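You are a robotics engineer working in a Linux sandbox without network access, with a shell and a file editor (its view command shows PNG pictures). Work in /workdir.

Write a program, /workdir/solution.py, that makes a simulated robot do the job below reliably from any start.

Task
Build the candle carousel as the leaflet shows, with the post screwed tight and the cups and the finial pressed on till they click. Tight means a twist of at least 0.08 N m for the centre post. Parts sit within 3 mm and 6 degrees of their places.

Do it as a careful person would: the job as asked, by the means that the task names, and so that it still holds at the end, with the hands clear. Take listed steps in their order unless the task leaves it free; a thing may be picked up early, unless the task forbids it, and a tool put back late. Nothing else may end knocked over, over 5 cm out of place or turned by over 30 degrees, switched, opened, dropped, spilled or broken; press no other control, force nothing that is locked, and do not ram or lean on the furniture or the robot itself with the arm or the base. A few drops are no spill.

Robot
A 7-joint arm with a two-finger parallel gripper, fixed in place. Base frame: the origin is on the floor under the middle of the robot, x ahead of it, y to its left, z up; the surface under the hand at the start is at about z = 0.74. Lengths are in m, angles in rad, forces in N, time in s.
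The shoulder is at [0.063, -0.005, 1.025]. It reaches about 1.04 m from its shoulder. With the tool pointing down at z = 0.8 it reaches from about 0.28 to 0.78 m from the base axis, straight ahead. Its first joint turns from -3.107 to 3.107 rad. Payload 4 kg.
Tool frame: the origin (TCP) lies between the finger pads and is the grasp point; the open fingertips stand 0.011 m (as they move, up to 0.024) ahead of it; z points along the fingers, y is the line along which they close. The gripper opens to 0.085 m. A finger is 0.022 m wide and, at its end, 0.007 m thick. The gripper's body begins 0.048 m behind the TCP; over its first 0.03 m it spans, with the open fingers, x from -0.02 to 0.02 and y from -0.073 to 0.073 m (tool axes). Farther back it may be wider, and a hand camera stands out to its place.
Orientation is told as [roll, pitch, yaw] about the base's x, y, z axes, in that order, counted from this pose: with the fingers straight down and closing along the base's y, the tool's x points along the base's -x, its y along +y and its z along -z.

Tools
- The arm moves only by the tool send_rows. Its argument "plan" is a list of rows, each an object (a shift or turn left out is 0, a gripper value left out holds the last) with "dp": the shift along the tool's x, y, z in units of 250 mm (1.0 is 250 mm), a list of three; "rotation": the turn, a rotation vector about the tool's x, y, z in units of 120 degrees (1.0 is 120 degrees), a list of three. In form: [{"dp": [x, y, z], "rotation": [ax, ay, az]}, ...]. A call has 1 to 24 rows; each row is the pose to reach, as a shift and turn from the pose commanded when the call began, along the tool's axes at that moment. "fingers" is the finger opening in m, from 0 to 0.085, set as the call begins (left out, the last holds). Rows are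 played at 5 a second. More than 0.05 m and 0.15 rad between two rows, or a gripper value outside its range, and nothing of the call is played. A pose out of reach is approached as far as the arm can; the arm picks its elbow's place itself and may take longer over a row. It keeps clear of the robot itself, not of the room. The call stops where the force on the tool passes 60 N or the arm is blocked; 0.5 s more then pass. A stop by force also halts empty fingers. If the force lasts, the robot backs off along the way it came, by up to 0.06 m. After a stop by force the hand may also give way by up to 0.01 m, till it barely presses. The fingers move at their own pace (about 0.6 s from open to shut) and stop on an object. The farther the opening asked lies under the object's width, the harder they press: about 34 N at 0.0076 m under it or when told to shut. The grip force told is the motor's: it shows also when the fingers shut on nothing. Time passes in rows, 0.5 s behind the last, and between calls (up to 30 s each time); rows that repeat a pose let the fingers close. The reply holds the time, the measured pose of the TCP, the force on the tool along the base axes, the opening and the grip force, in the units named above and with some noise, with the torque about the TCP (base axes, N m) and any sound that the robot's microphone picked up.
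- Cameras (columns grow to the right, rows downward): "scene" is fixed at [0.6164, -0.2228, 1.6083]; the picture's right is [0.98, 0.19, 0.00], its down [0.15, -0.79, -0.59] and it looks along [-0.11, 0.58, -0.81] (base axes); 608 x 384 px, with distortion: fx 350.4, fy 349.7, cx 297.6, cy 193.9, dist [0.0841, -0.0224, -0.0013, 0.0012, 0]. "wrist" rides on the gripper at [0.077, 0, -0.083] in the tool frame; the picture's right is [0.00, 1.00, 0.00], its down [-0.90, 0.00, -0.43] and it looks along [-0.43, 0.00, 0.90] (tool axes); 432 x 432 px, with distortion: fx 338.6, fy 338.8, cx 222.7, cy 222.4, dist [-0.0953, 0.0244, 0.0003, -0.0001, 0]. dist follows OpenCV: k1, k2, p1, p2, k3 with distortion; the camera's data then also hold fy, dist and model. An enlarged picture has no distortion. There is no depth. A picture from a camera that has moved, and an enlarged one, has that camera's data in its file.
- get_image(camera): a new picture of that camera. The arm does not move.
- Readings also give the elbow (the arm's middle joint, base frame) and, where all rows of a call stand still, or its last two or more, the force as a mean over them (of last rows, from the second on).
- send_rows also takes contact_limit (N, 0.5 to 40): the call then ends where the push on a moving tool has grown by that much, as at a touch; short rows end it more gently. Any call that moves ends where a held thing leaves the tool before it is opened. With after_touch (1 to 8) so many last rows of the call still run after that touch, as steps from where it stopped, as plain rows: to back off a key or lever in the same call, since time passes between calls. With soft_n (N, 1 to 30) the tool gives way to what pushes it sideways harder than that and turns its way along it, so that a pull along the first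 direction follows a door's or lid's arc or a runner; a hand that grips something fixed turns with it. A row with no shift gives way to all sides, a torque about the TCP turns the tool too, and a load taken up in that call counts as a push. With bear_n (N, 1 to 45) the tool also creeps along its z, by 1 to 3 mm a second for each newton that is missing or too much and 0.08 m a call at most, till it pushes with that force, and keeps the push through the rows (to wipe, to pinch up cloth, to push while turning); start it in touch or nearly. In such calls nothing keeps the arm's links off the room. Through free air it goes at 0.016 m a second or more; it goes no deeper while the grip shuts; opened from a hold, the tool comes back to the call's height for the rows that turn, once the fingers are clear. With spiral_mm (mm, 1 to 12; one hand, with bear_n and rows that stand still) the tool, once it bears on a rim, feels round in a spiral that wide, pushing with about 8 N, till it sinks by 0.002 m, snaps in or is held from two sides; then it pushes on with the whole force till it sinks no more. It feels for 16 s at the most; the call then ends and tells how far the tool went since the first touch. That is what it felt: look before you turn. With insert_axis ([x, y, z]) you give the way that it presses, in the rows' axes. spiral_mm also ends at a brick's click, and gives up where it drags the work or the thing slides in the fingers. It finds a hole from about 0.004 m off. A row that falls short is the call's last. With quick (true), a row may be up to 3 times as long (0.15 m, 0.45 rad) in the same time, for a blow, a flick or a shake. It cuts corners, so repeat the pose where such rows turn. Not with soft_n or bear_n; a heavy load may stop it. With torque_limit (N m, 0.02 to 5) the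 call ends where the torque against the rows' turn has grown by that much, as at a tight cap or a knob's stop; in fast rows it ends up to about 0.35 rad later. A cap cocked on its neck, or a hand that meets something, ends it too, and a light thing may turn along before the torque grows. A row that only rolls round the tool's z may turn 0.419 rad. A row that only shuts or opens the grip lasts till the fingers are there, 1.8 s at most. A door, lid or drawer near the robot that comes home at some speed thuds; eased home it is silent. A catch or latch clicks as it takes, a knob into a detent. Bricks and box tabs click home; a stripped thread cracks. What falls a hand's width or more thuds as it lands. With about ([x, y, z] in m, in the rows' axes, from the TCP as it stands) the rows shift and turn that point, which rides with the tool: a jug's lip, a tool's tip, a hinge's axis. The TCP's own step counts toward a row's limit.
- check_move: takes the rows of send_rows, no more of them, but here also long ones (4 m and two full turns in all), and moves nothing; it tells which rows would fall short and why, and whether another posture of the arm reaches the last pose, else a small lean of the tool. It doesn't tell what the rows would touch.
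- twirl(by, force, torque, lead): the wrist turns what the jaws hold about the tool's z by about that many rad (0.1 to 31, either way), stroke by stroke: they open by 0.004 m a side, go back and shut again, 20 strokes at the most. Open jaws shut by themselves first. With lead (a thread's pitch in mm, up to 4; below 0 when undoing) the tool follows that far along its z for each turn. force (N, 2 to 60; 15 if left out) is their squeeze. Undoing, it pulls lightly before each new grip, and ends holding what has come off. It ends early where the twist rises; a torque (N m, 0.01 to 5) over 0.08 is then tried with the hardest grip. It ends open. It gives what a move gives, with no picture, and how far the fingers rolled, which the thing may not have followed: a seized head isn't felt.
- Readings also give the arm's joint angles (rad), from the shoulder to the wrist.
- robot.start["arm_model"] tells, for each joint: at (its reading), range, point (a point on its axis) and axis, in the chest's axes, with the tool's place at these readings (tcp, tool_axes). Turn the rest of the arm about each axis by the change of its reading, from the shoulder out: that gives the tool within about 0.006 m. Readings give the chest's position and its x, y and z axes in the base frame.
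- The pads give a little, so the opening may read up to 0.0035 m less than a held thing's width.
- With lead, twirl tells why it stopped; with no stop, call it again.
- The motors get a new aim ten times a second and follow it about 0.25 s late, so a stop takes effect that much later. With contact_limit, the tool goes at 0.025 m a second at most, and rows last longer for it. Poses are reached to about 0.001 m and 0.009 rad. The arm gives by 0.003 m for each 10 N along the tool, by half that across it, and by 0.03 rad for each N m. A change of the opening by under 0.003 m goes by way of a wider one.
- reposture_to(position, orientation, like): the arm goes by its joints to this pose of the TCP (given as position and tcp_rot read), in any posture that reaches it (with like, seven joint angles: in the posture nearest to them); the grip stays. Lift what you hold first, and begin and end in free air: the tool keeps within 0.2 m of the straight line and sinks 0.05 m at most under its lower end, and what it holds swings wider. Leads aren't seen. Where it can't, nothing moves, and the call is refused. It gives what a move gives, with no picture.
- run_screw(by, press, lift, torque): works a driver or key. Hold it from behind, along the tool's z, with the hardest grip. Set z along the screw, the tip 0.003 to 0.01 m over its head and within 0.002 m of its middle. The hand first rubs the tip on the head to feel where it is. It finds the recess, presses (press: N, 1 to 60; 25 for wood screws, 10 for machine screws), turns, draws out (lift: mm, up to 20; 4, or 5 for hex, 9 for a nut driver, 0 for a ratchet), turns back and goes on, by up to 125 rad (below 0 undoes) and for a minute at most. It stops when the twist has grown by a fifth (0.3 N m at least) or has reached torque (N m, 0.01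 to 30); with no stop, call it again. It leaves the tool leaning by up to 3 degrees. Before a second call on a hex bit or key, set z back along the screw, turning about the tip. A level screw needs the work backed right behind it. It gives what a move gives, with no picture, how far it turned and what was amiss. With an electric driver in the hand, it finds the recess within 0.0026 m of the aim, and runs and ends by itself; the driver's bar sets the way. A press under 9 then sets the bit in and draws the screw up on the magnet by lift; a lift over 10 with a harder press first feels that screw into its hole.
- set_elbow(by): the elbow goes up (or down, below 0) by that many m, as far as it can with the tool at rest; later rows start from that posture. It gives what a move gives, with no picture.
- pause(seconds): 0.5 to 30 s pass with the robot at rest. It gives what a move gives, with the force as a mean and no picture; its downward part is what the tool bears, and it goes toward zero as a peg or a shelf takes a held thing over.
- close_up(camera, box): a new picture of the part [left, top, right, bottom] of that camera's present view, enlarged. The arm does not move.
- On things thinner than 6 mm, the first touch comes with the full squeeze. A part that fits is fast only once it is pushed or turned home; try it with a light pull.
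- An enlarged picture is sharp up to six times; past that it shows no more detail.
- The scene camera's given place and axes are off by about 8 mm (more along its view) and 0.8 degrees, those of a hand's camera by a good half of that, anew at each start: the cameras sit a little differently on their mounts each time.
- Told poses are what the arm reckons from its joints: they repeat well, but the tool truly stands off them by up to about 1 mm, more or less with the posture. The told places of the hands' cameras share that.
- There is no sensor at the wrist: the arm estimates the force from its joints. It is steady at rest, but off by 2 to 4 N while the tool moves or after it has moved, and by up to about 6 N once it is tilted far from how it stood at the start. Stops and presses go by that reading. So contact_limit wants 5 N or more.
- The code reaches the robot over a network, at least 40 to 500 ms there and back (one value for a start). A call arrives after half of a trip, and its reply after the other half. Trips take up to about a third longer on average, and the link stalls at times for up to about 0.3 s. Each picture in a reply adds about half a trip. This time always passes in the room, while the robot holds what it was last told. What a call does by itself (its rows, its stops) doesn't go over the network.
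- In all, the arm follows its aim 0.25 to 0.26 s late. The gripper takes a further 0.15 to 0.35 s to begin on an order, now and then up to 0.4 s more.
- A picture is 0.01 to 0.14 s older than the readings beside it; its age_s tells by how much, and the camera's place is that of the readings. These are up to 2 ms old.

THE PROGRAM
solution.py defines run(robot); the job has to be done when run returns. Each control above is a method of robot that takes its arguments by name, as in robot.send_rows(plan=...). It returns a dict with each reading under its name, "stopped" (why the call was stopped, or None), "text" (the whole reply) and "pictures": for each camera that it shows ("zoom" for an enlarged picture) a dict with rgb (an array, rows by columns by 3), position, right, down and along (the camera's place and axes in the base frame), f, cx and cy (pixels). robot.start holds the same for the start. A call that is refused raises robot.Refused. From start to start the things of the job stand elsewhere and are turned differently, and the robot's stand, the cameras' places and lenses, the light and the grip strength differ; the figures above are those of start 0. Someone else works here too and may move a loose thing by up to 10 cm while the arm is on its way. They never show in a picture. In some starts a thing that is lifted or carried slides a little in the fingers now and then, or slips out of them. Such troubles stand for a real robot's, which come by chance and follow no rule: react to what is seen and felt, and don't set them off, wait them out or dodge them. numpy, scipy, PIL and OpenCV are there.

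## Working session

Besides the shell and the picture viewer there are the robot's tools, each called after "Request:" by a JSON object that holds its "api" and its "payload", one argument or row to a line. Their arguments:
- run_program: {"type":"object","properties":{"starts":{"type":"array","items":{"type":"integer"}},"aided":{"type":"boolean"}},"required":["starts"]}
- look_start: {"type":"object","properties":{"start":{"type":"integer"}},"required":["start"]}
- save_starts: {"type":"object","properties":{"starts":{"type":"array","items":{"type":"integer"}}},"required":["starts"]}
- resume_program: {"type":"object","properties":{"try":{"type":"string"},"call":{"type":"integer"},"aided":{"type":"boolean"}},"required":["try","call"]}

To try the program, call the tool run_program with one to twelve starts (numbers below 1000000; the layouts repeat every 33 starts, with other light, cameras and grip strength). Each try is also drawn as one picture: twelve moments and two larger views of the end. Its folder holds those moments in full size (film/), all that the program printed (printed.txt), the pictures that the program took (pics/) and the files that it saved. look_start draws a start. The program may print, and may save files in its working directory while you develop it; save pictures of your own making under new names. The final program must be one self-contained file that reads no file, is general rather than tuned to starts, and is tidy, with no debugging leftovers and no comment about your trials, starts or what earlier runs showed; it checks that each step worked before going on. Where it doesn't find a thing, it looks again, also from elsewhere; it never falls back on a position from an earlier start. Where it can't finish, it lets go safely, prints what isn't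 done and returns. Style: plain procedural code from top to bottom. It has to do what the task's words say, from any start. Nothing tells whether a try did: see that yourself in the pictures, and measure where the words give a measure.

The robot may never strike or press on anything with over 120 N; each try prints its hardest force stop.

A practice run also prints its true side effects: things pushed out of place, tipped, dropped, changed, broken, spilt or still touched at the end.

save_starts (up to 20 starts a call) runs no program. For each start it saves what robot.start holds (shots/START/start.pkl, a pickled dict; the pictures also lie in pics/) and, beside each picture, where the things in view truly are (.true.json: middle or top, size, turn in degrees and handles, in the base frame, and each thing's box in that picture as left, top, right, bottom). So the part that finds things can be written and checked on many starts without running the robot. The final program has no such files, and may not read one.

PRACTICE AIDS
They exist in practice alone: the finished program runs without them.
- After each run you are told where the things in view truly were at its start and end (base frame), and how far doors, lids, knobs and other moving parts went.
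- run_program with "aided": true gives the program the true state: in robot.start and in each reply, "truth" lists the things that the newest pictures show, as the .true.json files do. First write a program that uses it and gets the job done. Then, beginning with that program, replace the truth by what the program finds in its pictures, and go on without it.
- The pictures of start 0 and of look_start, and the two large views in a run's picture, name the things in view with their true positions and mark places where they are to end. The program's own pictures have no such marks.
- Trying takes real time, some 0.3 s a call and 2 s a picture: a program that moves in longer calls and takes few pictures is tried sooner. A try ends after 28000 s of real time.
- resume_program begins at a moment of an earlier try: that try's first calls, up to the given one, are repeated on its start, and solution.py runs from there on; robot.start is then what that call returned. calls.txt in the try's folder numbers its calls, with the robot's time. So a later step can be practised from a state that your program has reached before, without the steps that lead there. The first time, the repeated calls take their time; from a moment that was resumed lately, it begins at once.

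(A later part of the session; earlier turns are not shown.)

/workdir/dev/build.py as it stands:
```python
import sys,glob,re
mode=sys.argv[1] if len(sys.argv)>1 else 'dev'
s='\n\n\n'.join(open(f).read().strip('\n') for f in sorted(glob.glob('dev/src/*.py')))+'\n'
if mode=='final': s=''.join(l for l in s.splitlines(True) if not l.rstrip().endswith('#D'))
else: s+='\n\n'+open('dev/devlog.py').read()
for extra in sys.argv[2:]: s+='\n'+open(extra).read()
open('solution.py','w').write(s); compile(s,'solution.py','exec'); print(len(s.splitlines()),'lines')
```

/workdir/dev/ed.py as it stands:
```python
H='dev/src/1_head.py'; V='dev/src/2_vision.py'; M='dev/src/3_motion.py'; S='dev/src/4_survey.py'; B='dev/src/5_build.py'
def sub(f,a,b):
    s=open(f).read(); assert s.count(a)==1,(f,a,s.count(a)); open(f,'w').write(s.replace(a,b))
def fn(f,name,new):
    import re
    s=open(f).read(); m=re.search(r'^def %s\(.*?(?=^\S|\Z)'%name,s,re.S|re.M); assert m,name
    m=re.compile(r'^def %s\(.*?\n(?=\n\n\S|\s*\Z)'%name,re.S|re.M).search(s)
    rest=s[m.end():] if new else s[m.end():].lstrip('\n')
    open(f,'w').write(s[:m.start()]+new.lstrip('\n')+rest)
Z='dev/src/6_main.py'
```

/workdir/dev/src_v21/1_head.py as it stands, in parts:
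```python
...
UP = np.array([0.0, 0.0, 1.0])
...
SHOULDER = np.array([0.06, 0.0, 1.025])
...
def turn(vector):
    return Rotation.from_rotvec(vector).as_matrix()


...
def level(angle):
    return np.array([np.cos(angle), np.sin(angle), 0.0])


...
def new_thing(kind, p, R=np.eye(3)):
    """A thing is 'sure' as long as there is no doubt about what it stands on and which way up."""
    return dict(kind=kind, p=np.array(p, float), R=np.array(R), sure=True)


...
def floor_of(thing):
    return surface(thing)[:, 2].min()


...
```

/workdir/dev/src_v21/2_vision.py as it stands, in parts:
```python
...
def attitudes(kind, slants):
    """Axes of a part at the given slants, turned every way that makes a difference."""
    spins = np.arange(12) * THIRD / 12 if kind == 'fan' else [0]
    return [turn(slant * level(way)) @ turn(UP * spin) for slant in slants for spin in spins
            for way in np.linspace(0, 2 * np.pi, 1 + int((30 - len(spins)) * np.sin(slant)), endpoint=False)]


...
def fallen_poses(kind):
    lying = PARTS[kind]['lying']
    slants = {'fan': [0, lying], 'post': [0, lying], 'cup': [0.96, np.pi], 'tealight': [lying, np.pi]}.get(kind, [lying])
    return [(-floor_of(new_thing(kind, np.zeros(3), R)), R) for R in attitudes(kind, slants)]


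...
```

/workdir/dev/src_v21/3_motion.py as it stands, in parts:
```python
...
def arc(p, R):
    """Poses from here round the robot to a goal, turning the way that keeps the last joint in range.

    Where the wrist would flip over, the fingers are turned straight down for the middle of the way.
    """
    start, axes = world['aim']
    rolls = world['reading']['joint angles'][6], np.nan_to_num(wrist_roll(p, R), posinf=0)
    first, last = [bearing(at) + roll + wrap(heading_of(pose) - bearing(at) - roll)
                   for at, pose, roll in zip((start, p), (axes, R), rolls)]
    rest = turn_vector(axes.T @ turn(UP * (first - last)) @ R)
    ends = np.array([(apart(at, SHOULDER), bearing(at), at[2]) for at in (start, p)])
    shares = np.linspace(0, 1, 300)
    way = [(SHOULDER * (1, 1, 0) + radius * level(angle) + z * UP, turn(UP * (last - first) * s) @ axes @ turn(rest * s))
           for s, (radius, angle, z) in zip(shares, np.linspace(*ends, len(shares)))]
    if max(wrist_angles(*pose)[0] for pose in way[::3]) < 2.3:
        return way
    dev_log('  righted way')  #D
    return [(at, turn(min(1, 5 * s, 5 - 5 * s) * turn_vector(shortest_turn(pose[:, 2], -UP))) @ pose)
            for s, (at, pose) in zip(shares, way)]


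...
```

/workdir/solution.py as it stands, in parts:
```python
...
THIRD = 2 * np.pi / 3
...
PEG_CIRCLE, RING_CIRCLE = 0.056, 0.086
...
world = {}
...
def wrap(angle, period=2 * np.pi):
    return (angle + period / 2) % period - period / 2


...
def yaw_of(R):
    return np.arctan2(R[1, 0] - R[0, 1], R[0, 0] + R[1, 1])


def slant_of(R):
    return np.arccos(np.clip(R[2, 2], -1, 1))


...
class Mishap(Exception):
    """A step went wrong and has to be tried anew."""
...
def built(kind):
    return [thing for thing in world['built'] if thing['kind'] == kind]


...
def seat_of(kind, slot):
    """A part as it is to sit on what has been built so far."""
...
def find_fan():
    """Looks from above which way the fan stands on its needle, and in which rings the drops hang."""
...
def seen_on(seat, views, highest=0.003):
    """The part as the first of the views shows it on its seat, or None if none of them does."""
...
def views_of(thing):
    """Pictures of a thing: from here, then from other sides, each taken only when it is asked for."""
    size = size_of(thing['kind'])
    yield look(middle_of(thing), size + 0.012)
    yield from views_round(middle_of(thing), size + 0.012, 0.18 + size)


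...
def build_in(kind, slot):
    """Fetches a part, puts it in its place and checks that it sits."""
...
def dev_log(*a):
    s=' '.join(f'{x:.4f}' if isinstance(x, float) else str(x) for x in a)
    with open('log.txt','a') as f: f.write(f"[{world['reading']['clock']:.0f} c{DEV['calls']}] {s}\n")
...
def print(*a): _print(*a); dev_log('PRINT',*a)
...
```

View /workdir/runs/030_start76/film.png

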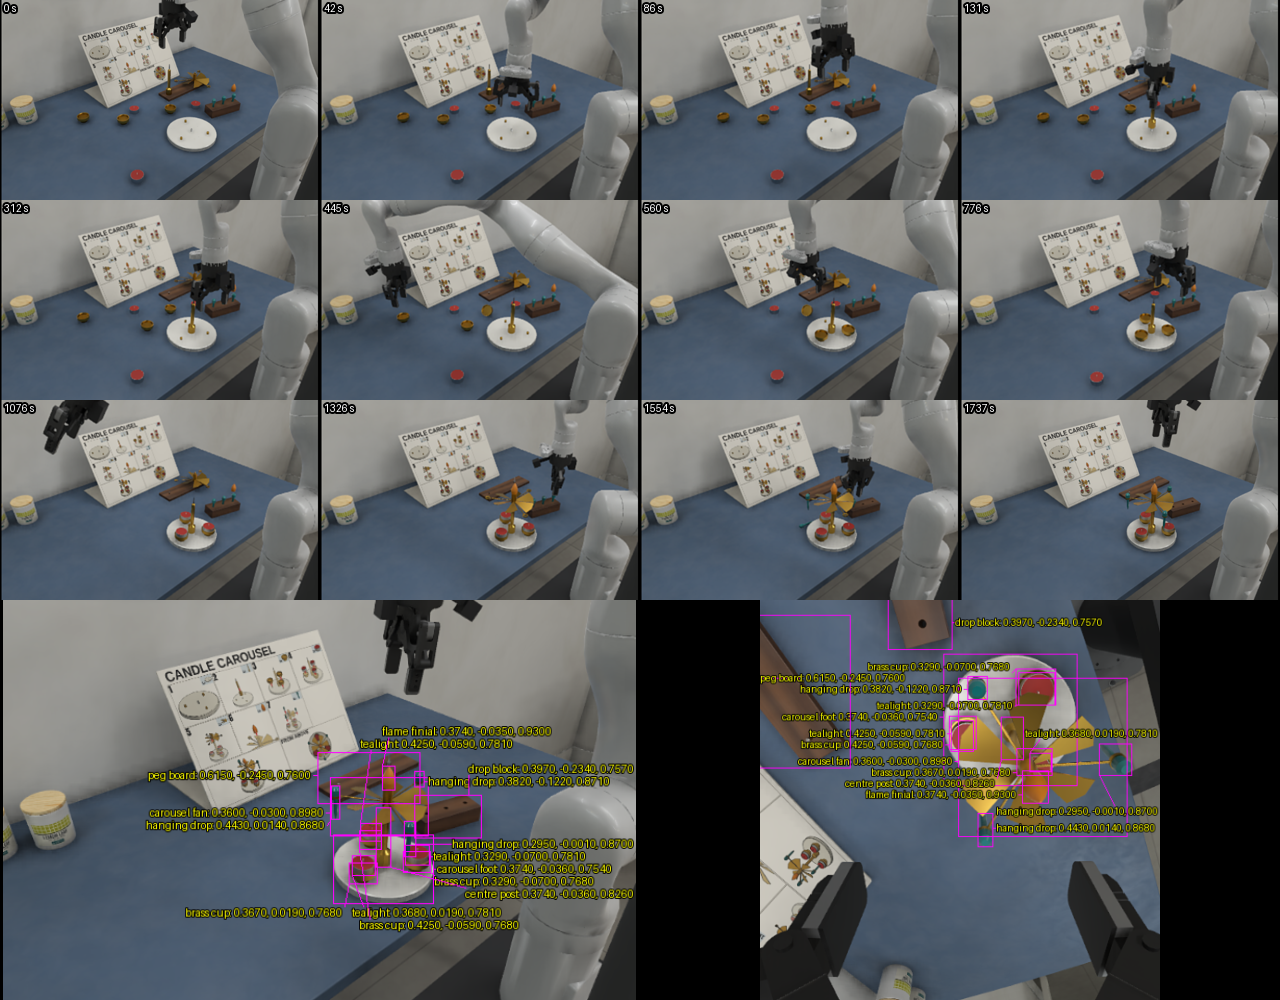

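```bash
cd /workdir; cat > tmp/e.py <<'E'
exec(open('dev/ed.py').read())
fn(Z,'inspect','''
def inspect():
    """Looks the finished carousel over; the highest drop is hung anew if the fan stands askew or tipped."""
    find_fan()
    fits = []
    for thing in built('drop') + built('finial') + built('tealight'):
        fits.append(seen_on(thing, views_of(thing)))
        if not fits[-1]:
            world.update(built=[other for other in world['built'] if other is not thing], fast=True)
            raise Mishap(f'a {thing["kind"]} has left its place')
    fan = built('fan')[0]
    askew = wrap(yaw_of(fan['R']) - yaw_of(seat_of('fan', 0)['R']), THIRD)
    dev_log('FINAL', np.degrees(askew), np.degrees(slant_of(fan['R'])))  #D
    if RING_CIRCLE * np.hypot(askew, slant_of(fan['R'])) > 0.0023:
        drop, fit = min(zip(built('drop'), fits), key=lambda pair: pair[0]['p'] @ fan['R'][:, 2])
        world.update(built=[other for other in world['built'] if other is not drop], loose=[fit])
        build_in('drop', drop['slot'])
        raise Mishap('the fan stood askew or tipped')
''')
E
python3 tmp/e.py; python3 dev/build.py final; cat > dev/lint.py <<'E'
import ast,re,builtins
s=open('solution.py').read(); t=ast.parse(s)
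for i,l in enumerate(s.splitlines(),1):
    if len(l)>120: print('long',i,len(l),l.strip()[:60])
    if re.search(r'dev_|truth|pickle|open\(',l): print('dev',i,l)
top={n.name for n in t.body if isinstance(n,(ast.FunctionDef,ast.ClassDef))}|{x.id for n in t.body if isinstance(n,ast.Assign) for g in n.targets for x in ast.walk(g) if isinstance(x,ast.Name)}|{(a.asname or a.name) for n in t.body if isinstance(n,(ast.Import,ast.ImportFrom)) for a in n.names}
used={n.id for n in ast.walk(t) if isinstance(n,ast.Name) and isinstance(n.ctx,ast.Load)}
print('unused top',top-used)
for f in t.body:
    if isinstance(f,ast.FunctionDef):
        st={n.id for n in ast.walk(f) if isinstance(n,ast.Name) and isinstance(n.ctx,ast.Store)}|{a.arg for a in ast.walk(f) if isinstance(a,ast.arg)}|{n.name for n in ast.walk(f) if isinstance(n,(ast.FunctionDef,ast.ExceptHandler)) and n is not f and n.name}
        ld={n.id for n in ast.walk(f) if isinstance(n,ast.Name) and isinstance(n.ctx,ast.Load)}
        if {x for x in st-ld if not x.startswith('_')}: print(f.name,'unused',st-ld)
        if ld-st-top-set(dir(builtins)): print(f.name,'UNDEFINED',ld-st-top-set(dir(builtins)))
        if st&top: print(f.name,'shadows',st&top)
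keys=set(re.findall(r"world\['([a-z ]+)'\]",s)); print({k:s.count(f"world['{k}']") for k in keys})
E
python3 dev/lint.py; grep -n "#" solution.py
```

```text
1904 lines
long 583 121 slants = {'fan': [0, lying], 'post': [0, lying], 'cup': [0.9
long 963 121 way = [(SHOULDER * (1, 1, 0) + radius * level(angle) + z * U
unused top {'run'}
refine shadows {'shift'}
best_overlap shadows {'move'}
slide_onto shadows {'shift'}
note shadows {'shift'}
{'held': 26, 'p': 20, 'fast': 10, 'leaflet': 6, 'first pictures': 2, 'loose': 9, 'reading': 9, 'aim': 14, 'robot': 7, 'cover': 3, 'built': 12, 'empty spots': 4, 'lens error': 5, 'skins': 3, 'reading error': 4}
27:# Turned shapes as (radius, height) in mm, from the bottom round to the top.
46:# count: pieces in the kit; stock: a part's height over the table as it is supplied;
47:# width: across the grip; gape: finger opening round it; tips: height of the fingertips on it;
48:# seat: its height when built in; travel: its way from first touch down to the seat;
49:# lying: its slant when it has fallen over; holds: where it may be taken then, as (height, width).
68:# All that is known at the moment: readings, the commanded pose, the camera's error, the things.
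72:# ---------------------------------------------------------------- geometry
228:# ---------------------------------------------------------------- pictures
326:# ---------------------------------------------------------------- fitting outlines
485:# ---------------------------------------------------------------- finding things
732:# ---------------------------------------------------------------- moving
1001:# ---------------------------------------------------------------- surveying
1163:# ---------------------------------------------------------------- picking up
1493:# ---------------------------------------------------------------- building in
1804:# ---------------------------------------------------------------- the job
```

```bash
cd /workdir; cat > tmp/e.py <<'E'
exec(open('dev/ed.py').read())
import re
def rename(f,name,a,b):
    s=open(f).read(); m=re.compile(r'^def %s\(.*?\n(?=\n\n\S|\s*\Z)'%name,re.S|re.M).search(s)
    body=m.group(0); parts=re.split(r'(""".*?""")',body,flags=re.S)
    body=''.join(p if p.startswith('"""') else re.sub(r'\b%s\b'%a,b,p) for p in parts)
    open(f,'w').write(s[:m.start()]+body+s[m.end():])
rename(V,'refine','shift','slope'); rename(V,'best_overlap','move','cutout'); rename(V,'slide_onto','shift','offset'); rename(M,'note','shift','drift')
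sub(V,'''    slants = {'fan': [0, lying], 'post': [0, lying], 'cup': [0.96, np.pi], 'tealight': [lying, np.pi]}.get(kind, [lying])
    return [(-floor_of(new_thing(kind, np.zeros(3), R)), R) for R in attitudes(kind, slants)]''','''    slants = {'fan': [0, lying], 'post': [0, lying], 'cup': [0.96, np.pi], 'tealight': [lying, np.pi]}
    return [(-floor_of(new_thing(kind, np.zeros(3), R)), R) for R in attitudes(kind, slants.get(kind, [lying]))]''')
sub(M,'''    way = [(SHOULDER * (1, 1, 0) + radius * level(angle) + z * UP, turn(UP * (last - first) * s) @ axes @ turn(rest * s))
''','''    way = [(SHOULDER * (1, 1, 0) + radius * level(angle) + z * UP,
            turn(UP * (last - first) * s) @ axes @ turn(rest * s))
''')
E
python3 tmp/e.py; python3 dev/build.py final; python3 dev/lint.py; python3 dev/build.py dev; cp -r dev/src dev/src_v22; df -h /workdir | tail -1
```

```text
1905 lines
unused top {'run'}
{'cover': 3, 'leaflet': 6, 'robot': 7, 'reading error': 4, 'lens error': 5, 'reading': 9, 'loose': 9, 'aim': 14, 'p': 20, 'empty spots': 4, 'fast': 10, 'first pictures': 2, 'skins': 3, 'held': 26, 'built': 12}
2010 lines
/dev/vda        252G  8.3G   73G  11% /
```

Request:
{"api": "run_program", "payload": {
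  "starts": [99,100,101,102,103,104,105,106,107,111,113,79],
  "aided": true
}}

```text
start 99: the program ran to its end; ended at 689 s after 341 calls; force stops 0; side effects: none; picture: runs/031_start99/film.png
truly, at the start (base frame, m): carousel foot middle [0.57, 0.492, 0.754], turned -63.0 degrees; tealight middle [0.322, 0.614, 0.749], turned 114.0 degrees; tealight middle [0.489, 0.352, 0.749], turned -98.0 degrees; tealight middle [0.393, 0.556, 0.749], turned 129.0 degrees; carousel fan middle [0.878, 0.232, 0.783], turned -43.0 degrees; hanging drop middle [0.635, 0.321, 0.777], turned -53.0 degrees; hanging drop middle [0.662, 0.285, 0.777], turned -53.0 degrees; hanging drop middle [0.689, 0.248, 0.778], turned -53.0 degrees; brass cup middle [0.39, 0.424, 0.752], turned -91.0 degrees; brass cup middle [0.264, 0.683, 0.752], turned -169.0 degrees; brass cup middle [0.456, 0.619, 0.752], turned -69.0 degrees; centre post middle [0.775, 0.349, 0.822], turned -43.0 degrees; flame finial middle [0.755, 0.024, 0.758], turned 153.0 degrees; drop block middle [0.662, 0.285, 0.757], turned -53.0 degrees
truly, at the end (base frame, m): carousel foot middle [0.553, 0.47, 0.754], turned -70.0 degrees; tealight middle [0.606, 0.49, 0.781], turned 59.0 degrees; tealight middle [0.544, 0.415, 0.781], turned -107.0 degrees; tealight middle [0.511, 0.506, 0.781], turned 134.0 degrees; carousel fan middle [0.539, 0.465, 0.898], turned -70.0 degrees; hanging drop middle [0.472, 0.441, 0.87], turned -63.0 degrees; hanging drop middle [0.618, 0.415, 0.87], turned -94.0 degrees; hanging drop middle [0.569, 0.555, 0.869], turned -79.0 degrees; brass cup middle [0.51, 0.506, 0.768], turned -55.0 degrees; brass cup middle [0.606, 0.489, 0.768], turned -104.0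 degrees; brass cup middle [0.544, 0.415, 0.768], turned -124.0 degrees; centre post middle [0.553, 0.47, 0.826], turned -50.0 degrees; flame finial middle [0.553, 0.471, 0.93], turned 158.0 degrees; drop block middle [0.662, 0.285, 0.757], turned -53.0 degrees; leaflet middle [0.813, 0.618, 0.873], turned -47.0 degrees; peg board middle [0.844, 0.283, 0.76], turned -43.0 degrees
The carousel is built.

start 100: the program ran to its end; ended at 695 s after 315 calls; force stops 0; side effects: none; picture: runs/031_start100/film.png
truly, at the start (base frame, m): carousel foot middle [0.557, 0.446, 0.754], turned -44.0 degrees; tealight middle [0.471, 0.581, 0.749], turned 56.0 degrees; tealight middle [0.208, 0.682, 0.749], turned -39.0 degrees; tealight middle [0.355, 0.626, 0.749], turned 64.0 degrees; carousel fan middle [0.775, 0.253, 0.783], turned -46.0 degrees; hanging drop middle [0.499, 0.266, 0.777], turned -23.0 degrees; hanging drop middle [0.541, 0.248, 0.777], turned -23.0 degrees; hanging drop middle [0.583, 0.23, 0.778], turned -23.0 degrees; brass cup middle [0.211, 0.571, 0.752], turned 86.0 degrees; brass cup middle [0.34, 0.367, 0.752], turned -23.0 degrees; brass cup middle [0.249, 0.462, 0.752], turned 97.0 degrees; centre post middle [0.679, 0.376, 0.822], turned -46.0 degrees; flame finial middle [0.547, 0.099, 0.758], turned -170.0 degrees; drop block middle [0.541, 0.248, 0.757], turned -23.0 degrees; peg board middle [0.744, 0.307, 0.76], turned -46.0 degrees
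truly, at the end (base frame, m): carousel foot middle [0.557, 0.445, 0.754], turned -44.0 degrees; tealight middle [0.573, 0.392, 0.781], turned 102.0 degrees; tealight middle [0.503, 0.459, 0.781], turned -98.0 degrees; tealight middle [0.597, 0.486, 0.781], turned 80.0 degrees; carousel fan middle [0.546, 0.434, 0.898], turned -44.0 degrees; hanging drop middle [0.64, 0.424, 0.87], turned -67.0 degrees; hanging drop middle [0.496, 0.383, 0.869], turned -103.0 degrees; hanging drop middle [0.533, 0.528, 0.87], turned 67.0 degrees; brass cup middle [0.503, 0.459, 0.768], turned 27.0 degrees; brass cup middle [0.596, 0.486, 0.768], turned -81.0 degrees; brass cup middle [0.573, 0.391, 0.768], turned 128.0 degrees; centre post middle [0.557, 0.445, 0.826], turned -40.0 degrees; flame finial middle [0.557, 0.445, 0.93], turned -169.0 degrees; leaflet middle [0.721, 0.598, 0.873], turned -47.0 degrees; drop block middle [0.541, 0.248, 0.757], turned -23.0 degrees; peg board middle [0.744, 0.306, 0.76], turned -46.0 degrees
The carousel is built.

start 101: the program ran to its end; ended at 580 s after 318 calls; force stops 0; side effects: none; picture: runs/031_start101/film.png
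truly, at the start (base frame, m): carousel foot middle [0.442, -0.067, 0.754], turned 99.0 degrees; tealight middle [0.33, 0.115, 0.749], turned 127.0 degrees; tealight middle [0.64, 0.202, 0.749], turned -7.0 degrees; tealight middle [0.529, 0.112, 0.749], turned 42.0 degrees; carousel fan middle [0.603, -0.406, 0.783], turned -92.0 degrees; hanging drop middle [0.431, -0.296, 0.777], turned -66.0 degrees; hanging drop middle [0.449, -0.338, 0.777], turned -66.0 degrees; hanging drop middle [0.467, -0.379, 0.778], turned -66.0 degrees; brass cup middle [0.531, 0.203, 0.752], turned 66.0 degrees; brass cup middle [0.444, 0.236, 0.752], turned -142.0 degrees; brass cup middle [0.632, -0.102, 0.752], turned -41.0 degrees; centre post middle [0.622, -0.251, 0.822], turned -92.0 degrees; flame finial middle [0.435, -0.232, 0.758], turned -177.0 degrees; drop block middle [0.449, -0.338, 0.757], turned -66.0 degrees; peg board middle [0.62, -0.346, 0.76], turned -92.0 degrees
truly, at the end (base frame, m): carousel foot middle [0.441, -0.067, 0.754], turned 99.0 degrees; tealight middle [0.477, -0.111, 0.781], turned -164.0 degrees; tealight middle [0.387, -0.075, 0.781], turned 3.0 degrees; tealight middle [0.462, -0.015, 0.781], turned -83.0 degrees; carousel fan middle [0.432, -0.055, 0.898], turned -141.0 degrees; hanging drop middle [0.41, -0.148, 0.87], turned 3.0 degrees; hanging drop middle [0.527, -0.053, 0.87], turned 20.0 degrees; hanging drop middle [0.387, 0.001, 0.87], turned -86.0 degrees; brass cup middle [0.477, -0.11, 0.768], turned 150.0 degrees; brass cup middle [0.386, -0.076, 0.768], turned -132.0 degrees; brass cup middle [0.461, -0.014, 0.768], turned -2.0 degrees; centre post middle [0.441, -0.067, 0.826], turned -80.0 degrees; flame finial middle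 [0.442, -0.067, 0.93], turned -168.0 degrees; leaflet middle [0.8, -0.066, 0.873], turned -93.0 degrees; drop block middle [0.449, -0.337, 0.757], turned -66.0 degrees; peg board middle [0.619, -0.347, 0.76], turned -92.0 degrees
The carousel is built.

start 102: the program ran to its end; ended at 727 s after 307 calls; force stops 0; side effects: none; picture: runs/031_start102/film.png
truly, at the start (base frame, m): carousel foot middle [0.518, 0.283, 0.754], turned -47.0 degrees; tealight middle [0.268, 0.32, 0.749], turned 135.0 degrees; tealight middle [0.21, 0.415, 0.749], turned 52.0 degrees; tealight middle [0.182, 0.339, 0.749], turned -32.0 degrees; carousel fan middle [0.792, 0.095, 0.783], turned -32.0 degrees; hanging drop middle [0.506, 0.076, 0.777], turned -41.0 degrees; hanging drop middle [0.539, 0.046, 0.777], turned -41.0 degrees; hanging drop middle [0.573, 0.015, 0.778], turned -41.0 degrees; brass cup middle [0.467, 0.469, 0.752], turned -92.0 degrees; brass cup middle [0.327, 0.515, 0.752], turned 27.0 degrees; brass cup middle [0.356, 0.424, 0.752], turned -23.0 degrees; centre post middle [0.668, 0.189, 0.822], turned -32.0 degrees; flame finial middle [0.47, 0.155, 0.758], turned 161.0 degrees
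truly, at the end (base frame, m): carousel foot middle [0.518, 0.283, 0.754], turned -47.0 degrees; tealight middle [0.465, 0.3, 0.781], turned 73.0 degrees; tealight middle [0.531, 0.229, 0.781], turned 96.0 degrees; tealight middle [0.559, 0.321, 0.781], turned -3.0 degrees; carousel fan middle [0.507, 0.273, 0.898], turned -47.0 degrees; hanging drop middle [0.455, 0.224, 0.87], turned 46.0 degrees; hanging drop middle [0.499, 0.366, 0.87], turned -73.0 degrees; hanging drop middle [0.6, 0.258, 0.869], turned 78.0 degrees; brass cup middle [0.464, 0.299, 0.768], turned -79.0 degrees; brass cup middle [0.53, 0.228, 0.768], turned 85.0 degrees; brass cup middle [0.559, 0.321, 0.768], turned 5.0 degrees; centre post middle [0.518, 0.283, 0.826], turned -14.0 degrees; flame finial middle [0.518, 0.283, 0.93], turned 176.0 degrees; drop block middle [0.539, 0.046, 0.757], turned -42.0 degrees; leaflet middle [0.799, 0.419, 0.873], turned -48.0 degrees; peg board middle [0.75, 0.139, 0.76], turned -31.0 degrees
The carousel is built.

start 103: the program ran to its end; ended at 608 s after 325 calls; force stops 0; side effects: none; picture: runs/031_start103/film.png
truly, at the start (base frame, m): carousel foot middle [0.534, 0.426, 0.754], turned -135.0 degrees; tealight middle [0.406, 0.259, 0.749], turned -17.0 degrees; tealight middle [0.324, 0.619, 0.749], turned 20.0 degrees; tealight middle [0.27, 0.675, 0.749], turned 71.0 degrees; carousel fan middle [0.791, 0.148, 0.783], turned -43.0 degrees; hanging drop middle [0.504, 0.255, 0.777], turned -45.0 degrees; hanging drop middle [0.536, 0.223, 0.777], turned -45.0 degrees; hanging drop middle [0.568, 0.191, 0.778], turned -45.0 degrees; brass cup middle [0.502, 0.604, 0.752], turned 49.0 degrees; brass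 cup middle [0.37, 0.464, 0.752], turned -74.0 degrees; brass cup middle [0.191, 0.63, 0.752], turned -155.0 degrees; centre post middle [0.689, 0.266, 0.822], turned -43.0 degrees; flame finial middle [0.484, 0.141, 0.758], turned 127.0 degrees; drop block middle [0.536, 0.223, 0.757], turned -45.0 degrees; peg board middle [0.758, 0.2, 0.76], turned -43.0 degrees
truly, at the end (base frame, m): carousel foot middle [0.535, 0.426, 0.754], turned -135.0 degrees; tealight middle [0.549, 0.48, 0.781], turned -76.0 degrees; tealight middle [0.481, 0.411, 0.781], turned 36.0 degrees; tealight middle [0.574, 0.386, 0.781], turned 132.0 degrees; carousel fan middle [0.531, 0.411, 0.898], turned -14.0 degrees; hanging drop middle [0.617, 0.45, 0.87], turned -59.0 degrees; hanging drop middle [0.472, 0.486, 0.869], turned -145.0 degrees; hanging drop middle [0.513, 0.342, 0.87], turned 46.0 degrees; brass cup middle [0.574, 0.386, 0.768], turned 65.0 degrees; brass cup middle [0.481, 0.411, 0.768], turned -92.0 degrees; brass cup middle [0.549, 0.48, 0.768], turned -139.0 degrees; centre post middle [0.535, 0.426, 0.826], turned -39.0 degrees; flame finial middle [0.534, 0.426, 0.93], turned 128.0 degrees; drop block middle [0.536, 0.223, 0.757], turned -45.0 degrees; leaflet middle [0.735, 0.613, 0.873], turned -43.0 degrees
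The carousel is built.

start 104: the program ran to its end; ended at 551 s after 301 calls; force stops 0; side effects: none; picture: runs/031_start104/film.png
truly, at the start (base frame, m): carousel foot middle [0.529, 0.375, 0.754], turned -38.0 degrees; tealight middle [0.199, 0.556, 0.749], turned -43.0 degrees; tealight middle [0.327, 0.215, 0.749], turned -119.0 degrees; tealight middle [0.392, 0.274, 0.749], turned 138.0 degrees; carousel fan middle [0.814, 0.132, 0.783], turned -39.0 degrees; hanging drop middle [0.464, 0.214, 0.777], turned -46.0 degrees; hanging drop middle [0.495, 0.181, 0.777], turned -46.0 degrees; hanging drop middle [0.527, 0.148, 0.778], turned -46.0 degrees; brass cup middle [0.423, 0.489, 0.752], turned -80.0 degrees; brass cup middle [0.195, 0.375, 0.752], turned 82.0 degrees; brass cup middle [0.293, 0.457, 0.752], turned 144.0 degrees; centre post middle [0.702, 0.24, 0.822], turned -39.0 degrees; flame finial middle [0.693, 0.081, 0.758], turned -81.0 degrees; drop block middle [0.495, 0.182, 0.757], turned -46.0 degrees; peg board middle [0.777, 0.181, 0.76], turned -39.0 degrees
truly, at the end (base frame, m): carousel foot middle [0.529, 0.375, 0.754], turned -38.0 degrees; tealight middle [0.474, 0.382, 0.781], turned -36.0 degrees; tealight middle [0.564, 0.419, 0.781], turned -173.0 degrees; tealight middle [0.55, 0.323, 0.781], turned -140.0 degrees; carousel fan middle [0.52, 0.364, 0.898], turned -38.0 degrees; hanging drop middle [0.497, 0.456, 0.869], turned -39.0 degrees; hanging drop middle [0.476, 0.308, 0.87], turned 35.0 degrees; hanging drop middle [0.614, 0.363, 0.87], turned -114.0 degrees; brass cup middle [0.55, 0.323, 0.768], turned -43.0 degrees; brass cup middle [0.474, 0.383, 0.768], turned 29.0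 degrees; brass cup middle [0.564, 0.419, 0.768], turned 121.0 degrees; centre post middle [0.529, 0.375, 0.826], turned -46.0 degrees; flame finial middle [0.529, 0.376, 0.93], turned -89.0 degrees; leaflet middle [0.683, 0.547, 0.873], turned -46.0 degrees; drop block middle [0.495, 0.182, 0.757], turned -46.0 degrees; peg board middle [0.776, 0.181, 0.76], turned -39.0 degrees
The carousel is built.

start 105: the program ran to its end; ended at 887 s after 420 calls; force stops 0; side effects: none; picture: runs/031_start105/film.png
truly, at the start (base frame, m): carousel foot middle [0.394, 0.069, 0.754], turned 50.0 degrees; tealight middle [0.604, -0.037, 0.749], turned -150.0 degrees; tealight middle [0.611, 0.078, 0.749], turned 19.0 degrees; tealight middle [0.637, 0.208, 0.749], turned -148.0 degrees; carousel fan middle [0.564, -0.39, 0.783], turned -85.0 degrees; hanging drop middle [0.337, -0.11, 0.777], turned -83.0 degrees; hanging drop middle [0.343, -0.154, 0.777], turned -83.0 degrees; hanging drop middle [0.348, -0.2, 0.778], turned -83.0 degrees; brass cup middle [0.592, 0.407, 0.752], turned -161.0 degrees; brass cup middle [0.393, 0.257, 0.752], turned 132.0 degrees; brass cup middle [0.301, 0.327, 0.752], turned 110.0 degrees; centre post middle [0.567, -0.234, 0.822], turned -85.0 degrees; flame finial middle [0.642, -0.117, 0.758], turned -7.0 degrees; drop block middle [0.343, -0.154, 0.757], turned -83.0 degrees; peg board middle [0.574, -0.329, 0.76], turned -85.0 degrees; leaflet middle [0.813, 0.066, 0.873], turned -88.0 degrees
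truly, at the end (base frame, m): carousel foot middle [0.394, 0.069, 0.754], turned 50.0 degrees; tealight middle [0.351, 0.105, 0.781], turned -92.0 degrees; tealight middle [0.447, 0.088, 0.781], turned 49.0 degrees; tealight middle [0.384, 0.014, 0.781], turned -143.0 degrees; carousel fan middle [0.379, 0.064, 0.898], turned -71.0 degrees; hanging drop middle [0.459, 0.013, 0.87], turned -93.0 degrees; hanging drop middle [0.409, 0.154, 0.87], turned -64.0 degrees; hanging drop middle [0.312, 0.04, 0.87], turned -6.0 degrees; brass cup middle [0.384, 0.014, 0.768], turned -111.0 degrees; brass cup middle [0.446, 0.088, 0.768], turned 96.0 degrees; brass cup middle [0.351, 0.105, 0.768], turned 134.0 degrees; centre post middle [0.394, 0.069, 0.826], turned -90.0 degrees; flame finial middle [0.393, 0.069, 0.93], turned -3.0 degrees; drop block middle [0.342, -0.154, 0.757], turned -83.0 degrees
Trying again: the cup slipped out of the fingers
Trying again: the tealight slipped out of the fingers
Trying again: the tealight slipped out of the fingers
The carousel is built.

start 106: the program ran to its end; ended at 761 s after 397 calls; force stops 0; side effects: none; picture: runs/031_start106/film.png
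truly, at the start (base frame, m): carousel foot middle [0.555, 0.257, 0.754], turned -48.0 degrees; tealight middle [0.322, 0.366, 0.749], turned -117.0 degrees; tealight middle [0.359, 0.651, 0.749], turned -115.0 degrees; tealight middle [0.445, 0.175, 0.749], turned -73.0 degrees; carousel fan middle [0.833, 0.05, 0.783], turned -46.0 degrees; hanging drop middle [0.487, 0.106, 0.777], turned -72.0 degrees; hanging drop middle [0.501, 0.063, 0.777], turned -72.0 degrees; hanging drop middle [0.514, 0.02, 0.778], turned -72.0 degrees; brass cup middle [0.468, 0.384, 0.752], turned 150.0 degrees; brass cup middle [0.346, 0.443, 0.752], turned -83.0 degrees; brass cup middle [0.447, 0.478, 0.752], turned 170.0 degrees; centre post middle [0.736, 0.172, 0.822], turned -46.0 degrees; flame finial middle [0.721, -0.057, 0.758], turned 162.0 degrees
truly, at the end (base frame, m): carousel foot middle [0.555, 0.257, 0.754], turned -48.0 degrees; tealight middle [0.597, 0.295, 0.781], turned -89.0 degrees; tealight middle [0.567, 0.202, 0.781], turned 41.0 degrees; tealight middle [0.502, 0.275, 0.781], turned -135.0 degrees; carousel fan middle [0.544, 0.247, 0.898], turned -48.0 degrees; hanging drop middle [0.491, 0.199, 0.87], turned 14.0 degrees; hanging drop middle [0.637, 0.23, 0.87], turned -135.0 degrees; hanging drop middle [0.538, 0.342, 0.869], turned -58.0 degrees; brass cup middle [0.567, 0.202, 0.768], turned -168.0 degrees; brass cup middle [0.597, 0.294, 0.768], turned -101.0 degrees; brass cup middle [0.502, 0.274, 0.768], turned -178.0 degrees; centre post middle [0.555, 0.257, 0.826], turned -34.0 degrees; flame finial middle [0.555, 0.257, 0.93], turned 158.0 degrees; leaflet middle [0.732, 0.461, 0.873], turned -46.0 degrees; drop block middle [0.5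, 0.063, 0.757], turned -72.0 degrees; peg board middle [0.801, 0.104, 0.76], turned -46.0 degrees
Trying again: the tealight slipped out of the fingers
The carousel is built.

start 107: the program ran to its end; ended at 1450 s after 515 calls; force stops 0; side effects: none; picture: runs/031_start107/film.png
truly, at the start (base frame, m): carousel foot middle [0.536, -0.016, 0.754], turned -109.0 degrees; tealight middle [0.468, 0.128, 0.749], turned 178.0 degrees; tealight middle [0.326, 0.11, 0.749], turned 56.0 degrees; tealight middle [0.406, 0.233, 0.749], turned -152.0 degrees; carousel fan middle [0.596, -0.444, 0.783], turned -80.0 degrees; hanging drop middle [0.448, -0.174, 0.777], turned -110.0 degrees; hanging drop middle [0.432, -0.216, 0.777], turned -110.0 degrees; hanging drop middle [0.416, -0.259, 0.778], turned -110.0 degrees; brass cup middle [0.332, -0.063, 0.752], turned -128.0 degrees; brass cup middle [0.653, 0.263, 0.752], turned 42.0 degrees; brass cup middle [0.604, 0.356, 0.752], turned -145.0 degrees; centre post middle [0.584, -0.289, 0.822], turned -80.0 degrees; flame finial middle [0.614, -0.193, 0.758], turned -175.0 degrees; leaflet middle [0.807, -0.004, 0.873], turned -92.0 degrees; drop block middle [0.432, -0.216, 0.757], turned -110.0 degrees
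truly, at the end (base frame, m): carousel foot middle [0.536, -0.016, 0.754], turned -109.0 degrees; tealight middle [0.494, -0.053, 0.781], turned -141.0 degrees; tealight middle [0.251, 0.056, 0.749], turned -143.0 degrees; tealight middle [0.526, 0.039, 0.781], turned -171.0 degrees; carousel fan middle [0.596, -0.444, 0.783], turned -80.0 degrees; hanging drop middle [0.448, -0.174, 0.777], turned -110.0 degrees; hanging drop middle [0.432, -0.216, 0.777], turned -110.0 degrees; hanging drop middle [0.416, -0.259, 0.778], turned -110.0 degrees; brass cup middle [0.589, -0.034, 0.768], turned -147.0 degrees; brass cup middle [0.525, 0.039, 0.768], turned 52.0 degrees; brass cup middle [0.494, -0.053, 0.768], turned -104.0 degrees; centre post middle [0.536, -0.016, 0.826], turned -76.0 degrees; flame finial middle [0.614, -0.193, 0.758], turned -175.0 degrees; wooden lid middle [0.863, 0.415, 0.819], turned -82.0 degrees; wooden lid middle [0.838, 0.32, 0.819], turned -96.0 degrees; candle middle [0.863, 0.415, 0.78], turned -82.0 degrees
Trying again: the tealight slipped out of the fingers
Trying again: the tealight is not where it was
Trying again: the tealight is not where it was
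Trying again: the tealight is not where it was
Trying again: the tealight is not where it was
Trying again: the tealight is not where it was
Trying again: the tealight is not where it was
Not done: tealight 3, fan 1, finial 1, drop 1, drop 2, drop 3; the tealight is not where it was.

start 111: the program ran to its end; ended at 638 s after 349 calls; force stops 0; side effects: none; picture: runs/031_start111/film.png
truly, at the start (base frame, m): carousel foot middle [0.45, 0.333, 0.754], turned -48.0 degrees; tealight middle [0.486, 0.522, 0.749], turned -38.0 degrees; tealight middle [0.255, 0.378, 0.749], turned 76.0 degrees; tealight middle [0.337, 0.428, 0.749], turned -104.0 degrees; carousel fan middle [0.771, 0.124, 0.783], turned -27.0 degrees; hanging drop middle [0.51, 0.113, 0.777], turned -15.0 degrees; hanging drop middle [0.553, 0.101, 0.777], turned -15.0 degrees; hanging drop middle [0.597, 0.088, 0.778], turned -15.0 degrees; brass cup middle [0.386, 0.49, 0.752], turned 79.0 degrees; brass cup middle [0.547, 0.427, 0.752], turned 36.0 degrees; brass cup middle [0.277, 0.577, 0.752], turned -103.0 degrees; centre post middle [0.639, 0.207, 0.822], turned -27.0 degrees; flame finial middle [0.66, 0.363, 0.758], turned -72.0 degrees
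truly, at the end (base frame, m): carousel foot middle [0.45, 0.334, 0.754], turned -48.0 degrees; tealight middle [0.461, 0.279, 0.781], turned -14.0 degrees; tealight middle [0.492, 0.371, 0.781], turned 102.0 degrees; tealight middle [0.397, 0.351, 0.781], turned -78.0 degrees; carousel fan middle [0.439, 0.324, 0.898], turned -49.0 degrees; hanging drop middle [0.531, 0.306, 0.869], turned 56.0 degrees; hanging drop middle [0.385, 0.276, 0.87], turned 71.0 degrees; hanging drop middle [0.433, 0.419, 0.87], turned -67.0 degrees; brass cup middle [0.492, 0.371, 0.768], turned 165.0 degrees; brass cup middle [0.461, 0.279, 0.768], turned 77.0 degrees; brass cup middle [0.397, 0.351, 0.768], turned -137.0 degrees; centre post middle [0.45, 0.334, 0.826], turned -9.0 degrees; flame finial middle [0.45, 0.334, 0.93], turned -62.0 degrees; leaflet middle [0.704, 0.506, 0.873], turned -46.0 degrees; drop block middle [0.553, 0.101, 0.757], turned -15.0 degrees
Trying again: the tealight slipped out of the fingers
The carousel is built.

start 113: the program ran to its end; ended at 696 s after 336 calls; force stops 0; side effects: none; picture: runs/031_start113/film.png
truly, at the start (base frame, m): carousel foot middle [0.506, 0.305, 0.754], turned -54.0 degrees; tealight middle [0.427, 0.514, 0.749], turned -118.0 degrees; tealight middle [0.261, 0.355, 0.749], turned 168.0 degrees; tealight middle [0.468, 0.461, 0.749], turned -115.0 degrees; carousel fan middle [0.76, 0.107, 0.783], turned -49.0 degrees; hanging drop middle [0.558, 0.116, 0.777], turned -54.0 degrees; hanging drop middle [0.584, 0.079, 0.777], turned -54.0 degrees; hanging drop middle [0.61, 0.042, 0.778], turned -54.0 degrees; brass cup middle [0.318, 0.228, 0.752], turned -28.0 degrees; brass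 cup middle [0.252, 0.535, 0.752], turned 141.0 degrees; brass cup middle [0.379, 0.443, 0.752], turned -136.0 degrees; centre post middle [0.67, 0.234, 0.822], turned -49.0 degrees; flame finial middle [0.449, 0.134, 0.758], turned -50.0 degrees; leaflet middle [0.669, 0.554, 0.873], turned -48.0 degrees; drop block middle [0.584, 0.08, 0.757], turned -54.0 degrees
truly, at the end (base frame, m): carousel foot middle [0.507, 0.305, 0.754], turned -53.0 degrees; tealight middle [0.455, 0.327, 0.781], turned -97.0 degrees; tealight middle [0.552, 0.338, 0.781], turned -170.0 degrees; tealight middle [0.513, 0.249, 0.781], turned -94.0 degrees; carousel fan middle [0.494, 0.296, 0.898], turned -53.0 degrees; hanging drop middle [0.438, 0.253, 0.87], turned 27.0 degrees; hanging drop middle [0.585, 0.271, 0.87], turned -122.0 degrees; hanging drop middle [0.496, 0.391, 0.869], turned -64.0 degrees; brass cup middle [0.513, 0.249, 0.768], turned -82.0 degrees; brass cup middle [0.455, 0.327, 0.768], turned 74.0 degrees; brass cup middle [0.552, 0.338, 0.768], turned -145.0 degrees; centre post middle [0.507, 0.305, 0.826], turned -36.0 degrees; flame finial middle [0.507, 0.305, 0.93], turned -59.0 degrees; drop block middle [0.584, 0.079, 0.757], turned -54.0 degrees; leaflet middle [0.669, 0.554, 0.873], turned -48.0 degrees; peg board middle [0.732, 0.162, 0.76], turned -49.0 degrees
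The carousel is built.

start 79: the program ran to its end; ended at 626 s after 321 calls; force stops 0; side effects: none; picture: runs/031_start79/film.png
truly, at the start (base frame, m): carousel foot middle [0.377, -0.072, 0.754], turned -4.0 degrees; tealight middle [0.429, 0.162, 0.749], turned 154.0 degrees; tealight middle [0.649, -0.014, 0.749], turned 11.0 degrees; tealight middle [0.587, 0.189, 0.749], turned 49.0 degrees; carousel fan middle [0.568, -0.383, 0.783], turned -94.0 degrees; hanging drop middle [0.367, -0.228, 0.777], turned -117.0 degrees; hanging drop middle [0.346, -0.268, 0.777], turned -117.0 degrees; hanging drop middle [0.325, -0.308, 0.778], turned -117.0 degrees; brass cup middle [0.581, 0.0, 0.752], turned 109.0 degrees; brass cup middle [0.397, 0.3, 0.752], turned 5.0 degrees; brass cup middle [0.506, 0.142, 0.752], turned 157.0 degrees; centre post middle [0.594, -0.229, 0.822], turned -94.0 degrees; flame finial middle [0.497, -0.212, 0.758], turned 9.0 degrees
truly, at the end (base frame, m): carousel foot middle [0.377, -0.071, 0.754], turned -5.0 degrees; tealight middle [0.424, -0.103, 0.781], turned 90.0 degrees; tealight middle [0.382, -0.015, 0.781], turned 22.0 degrees; tealight middle [0.327, -0.095, 0.781], turned 104.0 degrees; carousel fan middle [0.365, -0.062, 0.898], turned -125.0 degrees; hanging drop middle [0.371, -0.157, 0.87], turned -167.0 degrees; hanging drop middle [0.456, -0.034, 0.869], turned -166.0 degrees; hanging drop middle [0.306, -0.022, 0.87], turned -1.0 degrees; brass cup middle [0.423, -0.103, 0.768], turned 89.0 degrees; brass cup middle [0.382, -0.016, 0.768], turned 30.0 degrees; brass cup middle [0.326, -0.095, 0.768], turned 107.0 degrees; centre post middle [0.377, -0.071, 0.826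], turned -77.0 degrees; flame finial middle [0.378, -0.071, 0.93], turned 20.0 degrees; drop block middle [0.346, -0.268, 0.757], turned -117.0 degrees; peg board middle [0.587, -0.323, 0.76], turned -94.0 degrees
The carousel is built.
```

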